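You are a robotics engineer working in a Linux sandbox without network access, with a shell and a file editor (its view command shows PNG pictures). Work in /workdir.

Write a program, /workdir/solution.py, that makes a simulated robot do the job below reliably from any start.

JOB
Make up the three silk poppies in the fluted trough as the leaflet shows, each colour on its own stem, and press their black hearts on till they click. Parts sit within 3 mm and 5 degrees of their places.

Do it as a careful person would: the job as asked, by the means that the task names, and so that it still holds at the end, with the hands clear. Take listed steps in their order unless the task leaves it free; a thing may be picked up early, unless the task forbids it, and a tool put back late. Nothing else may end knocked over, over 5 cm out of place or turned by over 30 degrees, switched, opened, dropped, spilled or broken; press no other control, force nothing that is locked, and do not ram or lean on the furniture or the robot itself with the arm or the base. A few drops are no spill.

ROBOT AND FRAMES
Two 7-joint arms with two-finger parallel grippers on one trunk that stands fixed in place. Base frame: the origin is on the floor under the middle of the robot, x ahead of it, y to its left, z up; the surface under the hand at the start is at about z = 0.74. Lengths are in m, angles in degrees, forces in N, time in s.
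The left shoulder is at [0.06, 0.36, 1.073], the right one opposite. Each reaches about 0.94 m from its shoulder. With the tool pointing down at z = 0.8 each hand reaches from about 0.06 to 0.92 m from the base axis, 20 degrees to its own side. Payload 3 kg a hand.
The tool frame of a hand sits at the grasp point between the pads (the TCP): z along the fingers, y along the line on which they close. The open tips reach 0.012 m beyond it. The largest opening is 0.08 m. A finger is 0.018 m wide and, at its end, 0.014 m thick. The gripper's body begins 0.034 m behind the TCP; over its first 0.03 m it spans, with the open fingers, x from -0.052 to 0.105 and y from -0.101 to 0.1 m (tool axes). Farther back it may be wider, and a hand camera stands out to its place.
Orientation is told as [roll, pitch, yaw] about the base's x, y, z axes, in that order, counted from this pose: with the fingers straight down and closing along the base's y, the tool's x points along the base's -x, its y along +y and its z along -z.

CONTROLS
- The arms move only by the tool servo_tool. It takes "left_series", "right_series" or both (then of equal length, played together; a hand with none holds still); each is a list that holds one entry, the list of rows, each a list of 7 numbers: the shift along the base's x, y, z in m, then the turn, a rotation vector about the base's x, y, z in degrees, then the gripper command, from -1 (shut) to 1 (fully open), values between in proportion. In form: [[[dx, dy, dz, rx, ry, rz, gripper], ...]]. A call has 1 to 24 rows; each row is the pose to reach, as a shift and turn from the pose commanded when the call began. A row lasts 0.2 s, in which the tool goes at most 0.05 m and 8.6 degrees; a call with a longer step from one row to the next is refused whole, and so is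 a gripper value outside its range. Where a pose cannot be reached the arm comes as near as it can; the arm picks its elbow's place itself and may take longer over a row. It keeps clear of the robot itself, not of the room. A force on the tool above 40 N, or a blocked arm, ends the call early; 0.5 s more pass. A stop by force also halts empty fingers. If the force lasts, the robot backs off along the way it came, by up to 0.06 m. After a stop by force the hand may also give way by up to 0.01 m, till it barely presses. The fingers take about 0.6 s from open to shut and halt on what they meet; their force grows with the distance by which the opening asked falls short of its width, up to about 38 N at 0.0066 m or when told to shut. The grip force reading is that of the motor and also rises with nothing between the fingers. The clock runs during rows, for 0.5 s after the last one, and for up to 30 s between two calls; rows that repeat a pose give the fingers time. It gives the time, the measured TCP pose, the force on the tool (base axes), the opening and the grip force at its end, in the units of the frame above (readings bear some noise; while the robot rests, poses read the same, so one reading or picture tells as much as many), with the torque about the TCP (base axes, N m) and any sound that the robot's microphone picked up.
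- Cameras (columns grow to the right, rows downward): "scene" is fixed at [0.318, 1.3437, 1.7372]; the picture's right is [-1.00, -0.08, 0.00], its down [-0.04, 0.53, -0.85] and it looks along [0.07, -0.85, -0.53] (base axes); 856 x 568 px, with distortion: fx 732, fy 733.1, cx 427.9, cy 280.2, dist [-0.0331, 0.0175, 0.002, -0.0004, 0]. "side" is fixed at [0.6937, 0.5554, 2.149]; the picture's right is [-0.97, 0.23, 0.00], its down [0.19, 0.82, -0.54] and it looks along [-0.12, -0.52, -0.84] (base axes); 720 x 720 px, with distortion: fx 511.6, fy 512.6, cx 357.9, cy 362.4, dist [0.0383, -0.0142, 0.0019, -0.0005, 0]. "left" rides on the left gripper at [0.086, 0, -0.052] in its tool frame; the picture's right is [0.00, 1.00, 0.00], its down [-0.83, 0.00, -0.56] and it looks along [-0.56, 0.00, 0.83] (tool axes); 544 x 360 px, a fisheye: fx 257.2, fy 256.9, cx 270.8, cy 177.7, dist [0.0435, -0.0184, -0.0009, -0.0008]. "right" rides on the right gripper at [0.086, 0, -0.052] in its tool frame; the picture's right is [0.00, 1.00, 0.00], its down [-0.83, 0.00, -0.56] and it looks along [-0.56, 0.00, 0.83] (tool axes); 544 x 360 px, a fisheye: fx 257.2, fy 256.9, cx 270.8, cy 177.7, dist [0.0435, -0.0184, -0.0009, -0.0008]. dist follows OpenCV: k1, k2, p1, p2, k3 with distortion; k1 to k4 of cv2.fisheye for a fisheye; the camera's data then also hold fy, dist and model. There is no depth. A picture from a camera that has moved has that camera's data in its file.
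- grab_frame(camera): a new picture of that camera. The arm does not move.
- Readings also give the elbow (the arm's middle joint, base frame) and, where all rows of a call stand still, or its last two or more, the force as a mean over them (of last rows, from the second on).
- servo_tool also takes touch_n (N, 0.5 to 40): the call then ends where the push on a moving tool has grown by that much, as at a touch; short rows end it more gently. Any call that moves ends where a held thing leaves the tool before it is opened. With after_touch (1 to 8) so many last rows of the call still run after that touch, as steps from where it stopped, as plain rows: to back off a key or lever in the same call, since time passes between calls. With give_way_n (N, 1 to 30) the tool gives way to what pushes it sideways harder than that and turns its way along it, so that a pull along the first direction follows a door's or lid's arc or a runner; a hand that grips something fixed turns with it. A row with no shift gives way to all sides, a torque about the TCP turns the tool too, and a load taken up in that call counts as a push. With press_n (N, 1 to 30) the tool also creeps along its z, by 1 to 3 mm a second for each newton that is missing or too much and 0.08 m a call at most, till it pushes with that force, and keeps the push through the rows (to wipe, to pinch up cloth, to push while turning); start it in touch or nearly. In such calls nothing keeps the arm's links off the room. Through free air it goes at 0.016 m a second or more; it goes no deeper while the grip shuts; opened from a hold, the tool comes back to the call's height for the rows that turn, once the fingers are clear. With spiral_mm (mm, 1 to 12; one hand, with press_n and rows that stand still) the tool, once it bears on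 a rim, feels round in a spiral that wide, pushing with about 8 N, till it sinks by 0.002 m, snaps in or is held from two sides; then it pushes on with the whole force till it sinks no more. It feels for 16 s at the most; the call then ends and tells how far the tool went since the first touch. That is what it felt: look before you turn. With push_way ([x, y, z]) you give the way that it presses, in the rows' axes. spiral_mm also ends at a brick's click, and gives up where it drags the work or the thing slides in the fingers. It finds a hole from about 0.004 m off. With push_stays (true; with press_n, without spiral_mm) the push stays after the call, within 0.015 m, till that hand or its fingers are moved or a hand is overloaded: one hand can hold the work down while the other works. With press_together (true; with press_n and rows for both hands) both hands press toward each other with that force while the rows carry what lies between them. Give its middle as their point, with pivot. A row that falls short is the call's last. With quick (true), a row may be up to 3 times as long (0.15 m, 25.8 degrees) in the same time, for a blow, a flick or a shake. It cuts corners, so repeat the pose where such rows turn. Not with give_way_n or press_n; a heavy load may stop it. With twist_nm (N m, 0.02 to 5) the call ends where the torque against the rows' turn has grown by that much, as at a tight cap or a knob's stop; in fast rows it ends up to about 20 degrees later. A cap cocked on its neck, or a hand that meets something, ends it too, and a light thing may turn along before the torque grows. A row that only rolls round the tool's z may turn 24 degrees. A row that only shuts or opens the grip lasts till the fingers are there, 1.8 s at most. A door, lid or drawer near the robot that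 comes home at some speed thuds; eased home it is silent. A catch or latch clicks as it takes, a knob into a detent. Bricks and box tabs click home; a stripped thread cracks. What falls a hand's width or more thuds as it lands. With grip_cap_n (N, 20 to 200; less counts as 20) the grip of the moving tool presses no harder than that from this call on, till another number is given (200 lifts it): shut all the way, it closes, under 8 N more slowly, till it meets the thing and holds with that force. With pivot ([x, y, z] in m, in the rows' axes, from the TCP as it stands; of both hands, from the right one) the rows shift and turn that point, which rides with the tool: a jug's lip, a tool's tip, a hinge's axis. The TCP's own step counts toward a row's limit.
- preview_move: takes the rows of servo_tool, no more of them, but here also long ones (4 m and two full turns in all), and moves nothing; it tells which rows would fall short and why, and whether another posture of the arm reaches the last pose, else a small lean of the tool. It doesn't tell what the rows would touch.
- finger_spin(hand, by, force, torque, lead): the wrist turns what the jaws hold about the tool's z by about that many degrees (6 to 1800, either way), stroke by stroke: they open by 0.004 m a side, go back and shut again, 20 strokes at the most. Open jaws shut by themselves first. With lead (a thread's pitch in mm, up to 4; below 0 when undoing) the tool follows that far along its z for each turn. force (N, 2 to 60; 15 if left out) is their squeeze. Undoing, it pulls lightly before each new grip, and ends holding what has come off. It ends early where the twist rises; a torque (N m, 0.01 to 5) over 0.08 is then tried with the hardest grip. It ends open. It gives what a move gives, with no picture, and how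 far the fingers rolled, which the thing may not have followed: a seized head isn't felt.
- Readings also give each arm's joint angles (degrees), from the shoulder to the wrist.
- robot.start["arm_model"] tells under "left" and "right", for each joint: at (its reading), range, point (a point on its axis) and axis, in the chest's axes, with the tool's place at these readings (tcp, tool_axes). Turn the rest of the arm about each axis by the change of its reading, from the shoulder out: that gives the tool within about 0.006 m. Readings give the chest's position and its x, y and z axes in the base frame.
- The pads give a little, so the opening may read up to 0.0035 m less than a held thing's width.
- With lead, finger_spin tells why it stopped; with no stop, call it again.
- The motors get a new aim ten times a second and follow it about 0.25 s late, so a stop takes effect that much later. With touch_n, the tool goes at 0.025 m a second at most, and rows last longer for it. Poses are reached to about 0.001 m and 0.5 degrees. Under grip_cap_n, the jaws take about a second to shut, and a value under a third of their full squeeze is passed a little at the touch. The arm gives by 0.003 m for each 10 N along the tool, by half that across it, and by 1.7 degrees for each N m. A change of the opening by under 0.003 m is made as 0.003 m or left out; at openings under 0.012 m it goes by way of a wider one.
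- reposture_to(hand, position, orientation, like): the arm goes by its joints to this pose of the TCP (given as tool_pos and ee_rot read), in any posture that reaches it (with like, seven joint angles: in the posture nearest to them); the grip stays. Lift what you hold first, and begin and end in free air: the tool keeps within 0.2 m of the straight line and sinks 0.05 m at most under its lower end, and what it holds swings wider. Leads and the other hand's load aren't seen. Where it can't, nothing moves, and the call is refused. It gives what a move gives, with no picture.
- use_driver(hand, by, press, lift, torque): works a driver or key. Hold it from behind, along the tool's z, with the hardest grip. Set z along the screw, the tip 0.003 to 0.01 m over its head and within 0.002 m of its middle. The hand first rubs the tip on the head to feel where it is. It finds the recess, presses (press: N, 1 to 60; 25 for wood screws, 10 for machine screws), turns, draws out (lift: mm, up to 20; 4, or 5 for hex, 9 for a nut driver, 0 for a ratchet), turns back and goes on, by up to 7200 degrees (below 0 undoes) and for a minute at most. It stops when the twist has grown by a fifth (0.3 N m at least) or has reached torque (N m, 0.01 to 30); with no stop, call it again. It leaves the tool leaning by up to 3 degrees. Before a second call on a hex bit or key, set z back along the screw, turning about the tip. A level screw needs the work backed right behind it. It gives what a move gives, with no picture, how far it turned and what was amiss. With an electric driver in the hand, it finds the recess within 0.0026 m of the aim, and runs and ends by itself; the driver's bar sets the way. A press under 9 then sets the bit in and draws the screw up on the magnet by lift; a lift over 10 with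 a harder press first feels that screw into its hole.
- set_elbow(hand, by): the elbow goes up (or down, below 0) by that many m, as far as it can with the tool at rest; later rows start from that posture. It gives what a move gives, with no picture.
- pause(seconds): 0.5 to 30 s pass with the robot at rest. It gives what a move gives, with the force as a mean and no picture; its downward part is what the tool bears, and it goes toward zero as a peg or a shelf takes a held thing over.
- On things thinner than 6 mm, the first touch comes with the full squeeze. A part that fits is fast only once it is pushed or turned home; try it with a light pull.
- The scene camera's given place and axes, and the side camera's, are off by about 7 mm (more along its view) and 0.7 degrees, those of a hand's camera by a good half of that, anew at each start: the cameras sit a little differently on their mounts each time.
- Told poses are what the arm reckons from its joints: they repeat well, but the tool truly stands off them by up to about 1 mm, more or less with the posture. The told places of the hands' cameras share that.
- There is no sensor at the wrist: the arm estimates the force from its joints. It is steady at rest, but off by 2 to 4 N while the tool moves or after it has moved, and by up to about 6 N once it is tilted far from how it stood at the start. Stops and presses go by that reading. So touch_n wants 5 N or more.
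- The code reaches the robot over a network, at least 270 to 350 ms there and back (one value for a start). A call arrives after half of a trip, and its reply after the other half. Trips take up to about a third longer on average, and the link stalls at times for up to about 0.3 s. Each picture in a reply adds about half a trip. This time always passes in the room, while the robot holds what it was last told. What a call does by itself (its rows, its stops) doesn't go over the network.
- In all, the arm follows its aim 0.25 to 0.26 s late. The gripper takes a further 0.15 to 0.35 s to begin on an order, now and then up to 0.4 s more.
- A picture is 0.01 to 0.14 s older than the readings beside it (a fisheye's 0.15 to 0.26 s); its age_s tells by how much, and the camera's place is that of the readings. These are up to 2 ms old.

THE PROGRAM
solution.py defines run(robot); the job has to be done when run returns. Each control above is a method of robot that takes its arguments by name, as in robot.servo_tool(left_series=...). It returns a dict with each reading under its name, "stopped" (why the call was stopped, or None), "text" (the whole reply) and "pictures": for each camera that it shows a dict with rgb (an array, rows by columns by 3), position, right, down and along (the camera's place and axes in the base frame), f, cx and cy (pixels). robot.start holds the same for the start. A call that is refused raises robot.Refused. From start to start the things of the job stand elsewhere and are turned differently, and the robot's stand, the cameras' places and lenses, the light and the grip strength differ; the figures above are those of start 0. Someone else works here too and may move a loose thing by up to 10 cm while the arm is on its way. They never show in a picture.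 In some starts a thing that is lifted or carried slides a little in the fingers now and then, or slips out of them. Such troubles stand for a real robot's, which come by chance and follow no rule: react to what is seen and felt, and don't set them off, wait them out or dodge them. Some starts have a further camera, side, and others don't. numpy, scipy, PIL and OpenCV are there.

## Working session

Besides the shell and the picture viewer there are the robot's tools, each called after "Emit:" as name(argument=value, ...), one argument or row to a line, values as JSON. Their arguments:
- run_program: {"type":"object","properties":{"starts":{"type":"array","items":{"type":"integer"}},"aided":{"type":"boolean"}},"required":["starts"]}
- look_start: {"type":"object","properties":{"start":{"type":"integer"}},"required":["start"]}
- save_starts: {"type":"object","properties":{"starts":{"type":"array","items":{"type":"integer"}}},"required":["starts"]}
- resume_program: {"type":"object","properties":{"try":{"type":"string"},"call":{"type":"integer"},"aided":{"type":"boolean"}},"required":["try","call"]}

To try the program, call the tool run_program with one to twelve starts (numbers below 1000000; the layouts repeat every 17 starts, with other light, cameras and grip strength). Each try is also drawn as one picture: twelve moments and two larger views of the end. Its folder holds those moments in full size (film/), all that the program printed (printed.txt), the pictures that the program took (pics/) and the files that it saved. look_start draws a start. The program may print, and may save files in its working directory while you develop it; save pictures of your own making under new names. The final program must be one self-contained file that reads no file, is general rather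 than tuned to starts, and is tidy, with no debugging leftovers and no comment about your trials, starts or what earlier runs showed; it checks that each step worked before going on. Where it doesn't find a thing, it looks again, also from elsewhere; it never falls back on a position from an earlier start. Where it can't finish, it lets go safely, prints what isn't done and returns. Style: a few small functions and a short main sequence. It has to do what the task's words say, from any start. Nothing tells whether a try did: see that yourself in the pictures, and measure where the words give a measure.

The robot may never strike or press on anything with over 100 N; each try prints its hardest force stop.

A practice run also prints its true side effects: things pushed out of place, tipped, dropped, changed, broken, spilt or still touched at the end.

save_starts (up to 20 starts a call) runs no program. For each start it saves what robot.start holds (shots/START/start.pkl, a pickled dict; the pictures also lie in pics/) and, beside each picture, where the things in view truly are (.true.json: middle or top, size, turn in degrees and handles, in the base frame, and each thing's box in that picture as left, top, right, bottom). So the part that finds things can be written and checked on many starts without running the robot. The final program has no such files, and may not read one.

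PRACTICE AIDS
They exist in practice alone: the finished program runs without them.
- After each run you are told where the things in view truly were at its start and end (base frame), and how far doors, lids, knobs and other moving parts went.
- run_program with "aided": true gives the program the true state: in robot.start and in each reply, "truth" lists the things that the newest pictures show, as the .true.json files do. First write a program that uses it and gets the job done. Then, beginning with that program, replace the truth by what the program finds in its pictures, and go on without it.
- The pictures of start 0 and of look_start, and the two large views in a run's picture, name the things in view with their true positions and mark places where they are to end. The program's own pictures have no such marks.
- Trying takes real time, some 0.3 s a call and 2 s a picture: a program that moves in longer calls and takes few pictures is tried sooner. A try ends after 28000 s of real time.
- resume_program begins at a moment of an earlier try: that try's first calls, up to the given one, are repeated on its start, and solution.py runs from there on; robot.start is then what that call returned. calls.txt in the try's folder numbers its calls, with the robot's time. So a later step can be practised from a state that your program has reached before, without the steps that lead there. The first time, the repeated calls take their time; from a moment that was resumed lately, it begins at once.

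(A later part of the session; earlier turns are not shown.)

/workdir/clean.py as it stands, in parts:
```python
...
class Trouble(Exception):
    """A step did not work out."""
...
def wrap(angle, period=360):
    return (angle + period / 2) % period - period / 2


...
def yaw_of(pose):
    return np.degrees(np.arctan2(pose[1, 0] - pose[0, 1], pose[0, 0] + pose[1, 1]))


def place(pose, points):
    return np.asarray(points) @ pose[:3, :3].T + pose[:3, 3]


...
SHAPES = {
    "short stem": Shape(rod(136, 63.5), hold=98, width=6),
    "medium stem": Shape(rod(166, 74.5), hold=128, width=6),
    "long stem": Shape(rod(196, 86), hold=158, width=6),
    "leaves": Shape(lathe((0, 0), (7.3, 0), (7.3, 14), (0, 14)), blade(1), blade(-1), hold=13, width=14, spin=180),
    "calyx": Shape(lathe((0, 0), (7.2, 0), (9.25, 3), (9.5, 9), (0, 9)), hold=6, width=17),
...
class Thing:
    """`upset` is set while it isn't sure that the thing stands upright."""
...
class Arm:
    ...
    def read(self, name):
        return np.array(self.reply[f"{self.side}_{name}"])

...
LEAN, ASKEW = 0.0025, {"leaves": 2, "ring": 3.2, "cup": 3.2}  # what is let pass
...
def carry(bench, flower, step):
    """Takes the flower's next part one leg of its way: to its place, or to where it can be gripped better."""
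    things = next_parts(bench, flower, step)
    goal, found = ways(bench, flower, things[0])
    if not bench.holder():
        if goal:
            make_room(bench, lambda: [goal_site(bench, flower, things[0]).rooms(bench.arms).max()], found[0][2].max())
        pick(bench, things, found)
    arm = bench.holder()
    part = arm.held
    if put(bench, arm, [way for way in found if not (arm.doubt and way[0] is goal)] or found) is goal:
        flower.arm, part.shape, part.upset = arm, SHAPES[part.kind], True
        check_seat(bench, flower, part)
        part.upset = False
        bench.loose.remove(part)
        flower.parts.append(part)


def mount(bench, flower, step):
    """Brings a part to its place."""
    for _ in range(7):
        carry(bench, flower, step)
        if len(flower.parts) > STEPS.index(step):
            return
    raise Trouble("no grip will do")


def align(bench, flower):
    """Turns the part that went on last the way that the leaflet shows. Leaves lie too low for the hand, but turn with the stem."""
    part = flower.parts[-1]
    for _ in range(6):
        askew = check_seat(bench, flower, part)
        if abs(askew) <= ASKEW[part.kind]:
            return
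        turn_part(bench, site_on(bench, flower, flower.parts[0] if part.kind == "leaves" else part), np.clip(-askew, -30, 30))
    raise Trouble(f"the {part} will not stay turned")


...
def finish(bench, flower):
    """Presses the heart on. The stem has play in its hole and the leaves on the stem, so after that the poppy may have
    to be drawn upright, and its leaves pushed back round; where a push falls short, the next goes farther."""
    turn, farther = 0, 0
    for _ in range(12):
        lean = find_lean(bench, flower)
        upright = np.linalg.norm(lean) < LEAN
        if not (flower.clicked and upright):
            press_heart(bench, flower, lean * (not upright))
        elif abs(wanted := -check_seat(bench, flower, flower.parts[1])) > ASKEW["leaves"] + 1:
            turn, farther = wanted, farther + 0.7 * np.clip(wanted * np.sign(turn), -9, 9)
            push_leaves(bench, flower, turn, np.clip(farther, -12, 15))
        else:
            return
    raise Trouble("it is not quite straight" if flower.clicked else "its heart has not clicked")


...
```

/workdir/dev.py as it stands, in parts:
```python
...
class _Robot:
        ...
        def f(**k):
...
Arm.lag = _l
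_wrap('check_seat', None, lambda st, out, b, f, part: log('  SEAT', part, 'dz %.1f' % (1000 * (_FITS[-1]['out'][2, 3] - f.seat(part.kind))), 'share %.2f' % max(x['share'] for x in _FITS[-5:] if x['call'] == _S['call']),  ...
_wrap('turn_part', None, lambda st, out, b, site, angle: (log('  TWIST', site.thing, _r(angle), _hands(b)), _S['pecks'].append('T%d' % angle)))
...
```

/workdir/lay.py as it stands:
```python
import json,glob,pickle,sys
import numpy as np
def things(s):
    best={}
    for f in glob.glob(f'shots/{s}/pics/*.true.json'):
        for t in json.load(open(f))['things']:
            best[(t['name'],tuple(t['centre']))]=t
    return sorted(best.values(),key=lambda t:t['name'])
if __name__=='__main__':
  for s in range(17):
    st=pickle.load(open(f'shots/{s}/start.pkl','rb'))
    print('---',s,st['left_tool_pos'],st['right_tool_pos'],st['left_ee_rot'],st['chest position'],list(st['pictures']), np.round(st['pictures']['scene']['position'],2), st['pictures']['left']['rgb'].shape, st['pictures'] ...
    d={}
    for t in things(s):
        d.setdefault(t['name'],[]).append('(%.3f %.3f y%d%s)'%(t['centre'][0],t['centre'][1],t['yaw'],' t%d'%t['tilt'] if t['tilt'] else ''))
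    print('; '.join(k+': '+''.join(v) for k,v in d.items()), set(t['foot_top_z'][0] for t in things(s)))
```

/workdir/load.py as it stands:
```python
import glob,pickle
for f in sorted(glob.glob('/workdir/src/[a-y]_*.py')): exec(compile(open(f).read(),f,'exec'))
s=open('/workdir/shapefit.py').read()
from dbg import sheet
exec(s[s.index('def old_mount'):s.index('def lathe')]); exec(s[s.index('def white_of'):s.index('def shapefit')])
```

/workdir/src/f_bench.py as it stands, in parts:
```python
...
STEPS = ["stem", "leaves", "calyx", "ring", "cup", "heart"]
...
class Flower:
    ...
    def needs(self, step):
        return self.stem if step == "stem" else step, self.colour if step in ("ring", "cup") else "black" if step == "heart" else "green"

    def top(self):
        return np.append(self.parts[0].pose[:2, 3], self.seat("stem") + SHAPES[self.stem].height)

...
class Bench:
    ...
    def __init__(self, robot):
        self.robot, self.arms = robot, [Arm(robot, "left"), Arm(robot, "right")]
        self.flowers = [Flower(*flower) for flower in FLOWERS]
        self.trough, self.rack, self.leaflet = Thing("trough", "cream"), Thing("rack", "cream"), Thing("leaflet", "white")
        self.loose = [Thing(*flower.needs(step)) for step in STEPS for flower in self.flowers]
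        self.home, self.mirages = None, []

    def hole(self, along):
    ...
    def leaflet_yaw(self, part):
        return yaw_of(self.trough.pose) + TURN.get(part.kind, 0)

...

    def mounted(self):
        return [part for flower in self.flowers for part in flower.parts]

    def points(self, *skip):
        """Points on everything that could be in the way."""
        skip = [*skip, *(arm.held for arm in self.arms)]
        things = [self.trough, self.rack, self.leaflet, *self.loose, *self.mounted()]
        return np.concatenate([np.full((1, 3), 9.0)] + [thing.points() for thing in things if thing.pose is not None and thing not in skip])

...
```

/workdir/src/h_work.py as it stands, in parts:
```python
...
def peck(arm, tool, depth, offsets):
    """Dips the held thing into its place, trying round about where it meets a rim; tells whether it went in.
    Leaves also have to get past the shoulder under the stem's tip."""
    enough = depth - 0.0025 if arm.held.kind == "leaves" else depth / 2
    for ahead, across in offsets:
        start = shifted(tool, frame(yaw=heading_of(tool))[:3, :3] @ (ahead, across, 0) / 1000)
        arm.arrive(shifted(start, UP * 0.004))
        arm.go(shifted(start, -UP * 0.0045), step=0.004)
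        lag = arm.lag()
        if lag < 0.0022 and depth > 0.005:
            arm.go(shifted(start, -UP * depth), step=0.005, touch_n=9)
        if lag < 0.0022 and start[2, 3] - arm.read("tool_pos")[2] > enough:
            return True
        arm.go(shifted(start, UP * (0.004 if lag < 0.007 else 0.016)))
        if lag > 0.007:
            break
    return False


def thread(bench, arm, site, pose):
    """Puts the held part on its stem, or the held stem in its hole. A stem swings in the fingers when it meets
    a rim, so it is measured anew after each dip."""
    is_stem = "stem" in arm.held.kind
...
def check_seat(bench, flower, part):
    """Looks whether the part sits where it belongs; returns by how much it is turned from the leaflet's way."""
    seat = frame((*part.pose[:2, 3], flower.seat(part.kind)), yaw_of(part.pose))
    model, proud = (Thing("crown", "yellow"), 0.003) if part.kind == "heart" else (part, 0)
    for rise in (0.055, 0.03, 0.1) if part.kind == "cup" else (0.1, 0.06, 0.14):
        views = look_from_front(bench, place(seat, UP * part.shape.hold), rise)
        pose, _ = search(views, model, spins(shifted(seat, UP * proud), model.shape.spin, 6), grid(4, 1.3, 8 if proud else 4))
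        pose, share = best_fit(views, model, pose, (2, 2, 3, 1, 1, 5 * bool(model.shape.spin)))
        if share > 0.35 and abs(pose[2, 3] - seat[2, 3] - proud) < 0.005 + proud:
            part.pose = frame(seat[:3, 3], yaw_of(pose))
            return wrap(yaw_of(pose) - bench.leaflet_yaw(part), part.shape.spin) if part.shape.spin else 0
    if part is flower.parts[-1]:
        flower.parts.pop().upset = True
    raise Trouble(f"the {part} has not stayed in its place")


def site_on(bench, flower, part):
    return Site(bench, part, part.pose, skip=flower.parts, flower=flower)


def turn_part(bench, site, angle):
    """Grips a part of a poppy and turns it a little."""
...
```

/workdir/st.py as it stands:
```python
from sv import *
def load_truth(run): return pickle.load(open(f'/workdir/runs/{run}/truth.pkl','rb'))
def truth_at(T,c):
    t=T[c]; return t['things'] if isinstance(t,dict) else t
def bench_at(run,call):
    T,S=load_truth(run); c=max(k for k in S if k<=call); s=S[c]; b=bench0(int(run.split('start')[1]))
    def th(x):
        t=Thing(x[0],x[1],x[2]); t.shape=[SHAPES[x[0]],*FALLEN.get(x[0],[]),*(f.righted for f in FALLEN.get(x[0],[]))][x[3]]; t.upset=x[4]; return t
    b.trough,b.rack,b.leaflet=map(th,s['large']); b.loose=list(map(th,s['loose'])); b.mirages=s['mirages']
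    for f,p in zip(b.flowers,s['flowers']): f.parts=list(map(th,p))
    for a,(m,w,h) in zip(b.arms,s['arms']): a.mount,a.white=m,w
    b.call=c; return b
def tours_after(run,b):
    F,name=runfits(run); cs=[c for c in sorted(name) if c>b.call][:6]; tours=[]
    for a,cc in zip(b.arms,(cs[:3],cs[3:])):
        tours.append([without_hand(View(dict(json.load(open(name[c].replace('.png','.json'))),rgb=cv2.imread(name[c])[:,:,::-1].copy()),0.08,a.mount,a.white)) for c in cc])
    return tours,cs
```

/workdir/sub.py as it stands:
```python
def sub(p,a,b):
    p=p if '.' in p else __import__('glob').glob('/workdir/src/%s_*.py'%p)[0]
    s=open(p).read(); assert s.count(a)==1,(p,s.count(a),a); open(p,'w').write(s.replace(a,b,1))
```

```bash
cd /workdir && python3 - <<'E'
from sub import sub
sub('h','''    """Looks whether the part sits where it belongs; returns by how much it is turned from the leaflet's way."""''','''    """Looks whether the part sits where it belongs, and notes how it is turned there."""''')
sub('h','''            return wrap(yaw_of(pose) - bench.leaflet_yaw(part), part.shape.spin) if part.shape.spin else 0
    if part is flower.parts[-1]:
        flower.parts.pop().upset = True
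    raise Trouble(f"the {part} has not stayed in its place")
''','''            return True
    return False


def find_turn(bench, flower, part):
    """By how much a part has to be turned to stand as the leaflet shows."""
    if not check_seat(bench, flower, part):
        raise Trouble(f"the {part} is not to be seen in its place")
    return wrap(bench.leaflet_yaw(part) - yaw_of(part.pose), part.shape.spin)
''')
sub('j','''        flower.arm, part.shape, part.upset = arm, SHAPES[part.kind], True
        check_seat(bench, flower, part)
        part.upset = False
        bench.loose.remove(part)
        flower.parts.append(part)
''','''        flower.arm, part.shape, part.upset = arm, SHAPES[part.kind], False
        flower.parts.append(part)
''')
sub('j','''    """Brings a part to its place."""
    for _ in range(7):
        carry(bench, flower, step)
        if len(flower.parts) > STEPS.index(step):
            return
    raise Trouble("no grip will do")
''','''    """Brings a part to its place, and looks whether it has stayed there."""
    for _ in range(7):
        if not flower.has(step):
            carry(bench, flower, step)
    if not flower.has(step):
        raise Trouble("no grip will do")
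    if not check_seat(bench, flower, flower.parts[-1]):
        flower.parts.pop().upset = True
        raise Trouble("it has not stayed in its place")
''')
sub('j','''        askew = check_seat(bench, flower, part)
        if abs(askew) <= ASKEW[part.kind]:
            return
        turn_part(bench, site_on(bench, flower, flower.parts[0] if part.kind == "leaves" else part), np.clip(-askew, -30, 30))''',
'''        turn = find_turn(bench, flower, part)
        if abs(turn) <= ASKEW[part.kind]:
            return
        turn_part(bench, site_on(bench, flower, flower.parts[0] if part.kind == "leaves" else part), np.clip(turn, -30, 30))''')
sub('j','abs(wanted := -check_seat(bench, flower, flower.parts[1]))','abs(wanted := find_turn(bench, flower, flower.parts[1]))')
sub('f','''    def top(self):''','''    def has(self, step):
        return len(self.parts) > STEPS.index(step)

    def top(self):''')
sub('f','''        self.loose = [Thing(*flower.needs(step)) for step in STEPS for flower in self.flowers]
        self.home, self.mirages = None, []
''','''        self.parts = [Thing(*flower.needs(step)) for step in STEPS for flower in self.flowers]
        self.home, self.mirages = None, []

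    @property
    def mounted(self):
        return [part for flower in self.flowers for part in flower.parts]

    @property
    def loose(self):
        return [part for part in self.parts if part not in self.mounted]
''')
sub('f','''    def mounted(self):
        return [part for flower in self.flowers for part in flower.parts]

    def points''','''    def points''')
sub('f','[self.trough, self.rack, self.leaflet, *self.loose, *self.mounted()]','[self.trough, self.rack, self.leaflet, *self.parts]')
import re,glob
for p in glob.glob('src/*.py'):
    s=open(p).read(); open(p,'w').write(s.replace('.mounted()','.mounted'))
sub('dev.py',"'yaw err %.1f' % out))","out, 'yaw err %.1f' % wrap(yaw_of(part.pose) - b.leaflet_yaw(part), part.shape.spin or 1)))")
sub('st.py',"b.loose=list(map(th,s['loose']))","b.parts=list(map(th,s['loose']))")
sub('st.py',"f.parts=list(map(th,p))","f.parts=list(map(th,p)); b.parts+=f.parts")
E
grep -n "mounted" src/*.py | cut -c1-140; cat simplan.py | head -32; cat t18.py; cat x5.py x6.py; ./mk.sh
```

```text
src/f_bench.py:51:    def mounted(self):
src/f_bench.py:56:        return [part for part in self.parts if part not in self.mounted]
src/f_bench.py:89:        for part in self.mounted:
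src/f_bench.py:128:        tours = [[view.without(*(part.points() for part in self.mounted)) for view in views] for views in tours]
src/g_plan.py:166:    trough, others = bench.trough, bench.points(bench.trough, *bench.mounted)
from load import *
import time,sys
from lay import things
NAMES={'leaves':'leaf pair','calyx':'flower calyx','ring':'wide petal ring','cup':'small petal cup'}
def true_bench(s):
    class R: start=pickle.load(open(f'shots/{s}/start.pkl','rb'))
    b=Bench(R); T=things(s); t=[t for t in T if 'trough' in t['name']][0]; b.trough.pose=frame((*t['centre'][:2],TABLE),t['yaw'])
    b.leaflet.pose=pickle.load(open('leaflets.pkl','rb'))[s]
    rng=np.random.default_rng(s); T=[T[i] for i in rng.permutation(len(T))]
    for th in b.loose:
        if th.kind=='heart': continue
        t=[t for t in T if t['name']==NAMES.get(th.kind,th.kind)][0]; T.remove(t); th.pose=frame((*t['centre'][:2],t['foot_top_z'][0]),t['yaw'])
    b.find_rack(); return b
def sim(s,b=None):
    b=b or true_bench(s); out=''; t0=time.time()
    for step in STEPS[:-1]:
        out+=' | '+step[:2]
        for f in b.flowers:
            for leg in range(3):
                c=[t for t in b.loose if (t.kind,t.colour)==f.needs(step)] if leg==0 else [th]
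                try:
                    goal,found=ways(b,f,c[0]); site,arm,tool=choose_grip(b,c,found); th=site.thing
                    arm.held=th; arm.grip=np.linalg.inv(tool)@th.pose; to,pose=choose_drop(arm,found); t2=pose@np.linalg.inv(arm.grip); arm.held=None
                except Trouble as e: th=c[0]; out+=' !!(%.2f,%.2f)'%tuple(th.pose[:2,3]); b.arms[0].held=b.arms[1].held=None; to=goal; pose=goal.pose
                else: out+=('>' if leg else ' ')+'%s%.0f,%.0f'%(arm.side[0],site.room(arm,tool),to.room(arm,t2))
                th.pose=pose
                if to is goal: break
            b.loose.remove(th)
            if step!='stem': th.pose=frame((*f.top()[:2],f.seat(th.kind)),yaw_of(pose))
            f.parts.append(th)
    print(s,round(time.time()-t0),out,flush=True)
if __name__=='__main__':
from simplan import *
from t4 import AW
import os
def sim2(s,b=None):
    b=b or true_bench(s); out=''; t0=time.time()
    G=make_room.__globals__
    def slide(bench,shift):
        r,arm,tool=choose_trough_grip(bench,shift); nonlocal out; out+=' SLIDE%s %s h%.0f t%.0f r%.1f'%(np.rint(shift[:2]*100).astype(int).tolist(),arm.side[0],heading_of(tool),tilt_of(tool),r); bench.move_trough(shifted(bench.trough.pose,shift))
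    G['slide']=slide
    for step in STEPS[:-1]:
        out+=' | '+step[:2]
        for f in b.flowers:
            c=[t for t in b.loose if (t.kind,t.colour)==f.needs(step)]; th=c[0]
            hard=[t for t in c if any(np.linalg.norm(t.pose[:2,3]-p)<0.03 for p in AW.get(s,[]))]
            easy=[t for t in c if t not in hard]
            if easy and not os.environ.get('ALL'): th=easy[0]; pose=goal_site(b,f,th).pose
            else:
              for leg in range(4):
                goal,found=ways(b,f,th); ch=lambda:choose_grip(b,c if leg==0 and easy else [th],found); sc,site,arm,tool=ch(); th=site.thing
                try: make_room(b,ch,sc)
                except Trouble: continue
                if sc<ENOUGH: out+=' !!(%.2f,%.2f)'%tuple(th.pose[:2,3]); pose=goal.pose; break
                arm.held=th; arm.grip=np.linalg.inv(tool)@th.pose; to,pose=choose_drop(arm,found); t2=pose@np.linalg.inv(arm.grip); arm.held=None
                out+=' >%s%.0f(h%.0f t%.0f),%.0f'%(arm.side[0],site.room(arm,tool),heading_of(tool),tilt_of(tool),to.room(arm,t2)); th.pose=pose
                if to is goal: break
            b.loose.remove(th); th.pose=pose
            if step!='stem': th.pose=frame((*f.top()[:2],f.seat(th.kind)),yaw_of(pose))
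            f.parts.append(th)
    if b.home is not None: slide(b,(b.home-b.trough.pose)[:3,3])
    print(s,round(time.time()-t0),out,flush=True)
if __name__=='__main__':
    for s in sys.argv[1:]: sim2(int(s))
def _run(robot):
    robot.start.setdefault('chest position', [0, 0, 1.0728])
    b = Bench(robot); b.loose = []; survey(b)
    for f in b.flowers:
        for st in STEPS[:3]:
            th = Thing(*f.needs(st)); th.pose = frame((*b.hole(f.along)[:2], f.seat(th.kind)), b.leaflet_yaw(th)); f.parts.append(th)
    b.home = b.trough.pose
    for sh in ((-0.04, 0, 0), (0.04, 0, 0), (0, 0.06, 0), (-0.06, -0.02, 0)):
        slide(b, np.array(sh)); log('NOW', _p(b.trough.pose))
    slide_home(b); log('NOW', _p(b.trough.pose)); survey(b); withdraw(b)
_arrive = Arm.arrive; _D = dict(rng=None, todo=None)
def _arr(s, *stops, **k):
    if _D['rng'] is None:
        _D['rng'] = np.random.default_rng(int(abs(s.robot.start['right_tool_pos'][0] * 1e4 + s.robot.start['left_tool_pos'][1] * 1e6)))
        _D['todo'] = {k: int(_D['rng'].integers(0, 3)) for k in STEPS}; _D['todo']['stem'] = -1
    names = [c.name for c in traceback.extract_stack(limit=8)]
    if s.held and not s.held.upset and 'aim' in names and 'steer' in names and np.linalg.norm((stops[-1] - s.pose)[:2, 3]) > 0.11:
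        kind = s.held.kind.split()[-1]
        if _D['todo'][kind] == 0:
            _D['todo'][kind] = -1; poses = s.path(stops, 0.035); at = poses[int(len(poses) * _D['rng'].uniform(0.2, 0.85))]
            s.go(*poses[:[p is at for p in poses].index(True) + 1]); s.go(gap=s.read('finger_gap') + 0.006); s.go(gap=0)
            log('LETGO', s.held, _p(s.pose)); _S['pecks'].append('<%s>' % kind)
            raise Trouble('let go')
        _D['todo'][kind] -= 1
    return _arrive(s, *stops, **k)
Arm.arrive = _arr
_fin = finish
def finish(*a): pass
1528 clean.py
```

```bash
cd /workdir && sed -i 's/b.loose.remove(th); th.pose=pose/th.pose=pose/' t18.py && sed -i '/^            b.loose.remove(th)$/d' simplan.py && sed -i 's/b.loose = \[\]/b.parts = []/' x5.py
```

```text
(no output)
```

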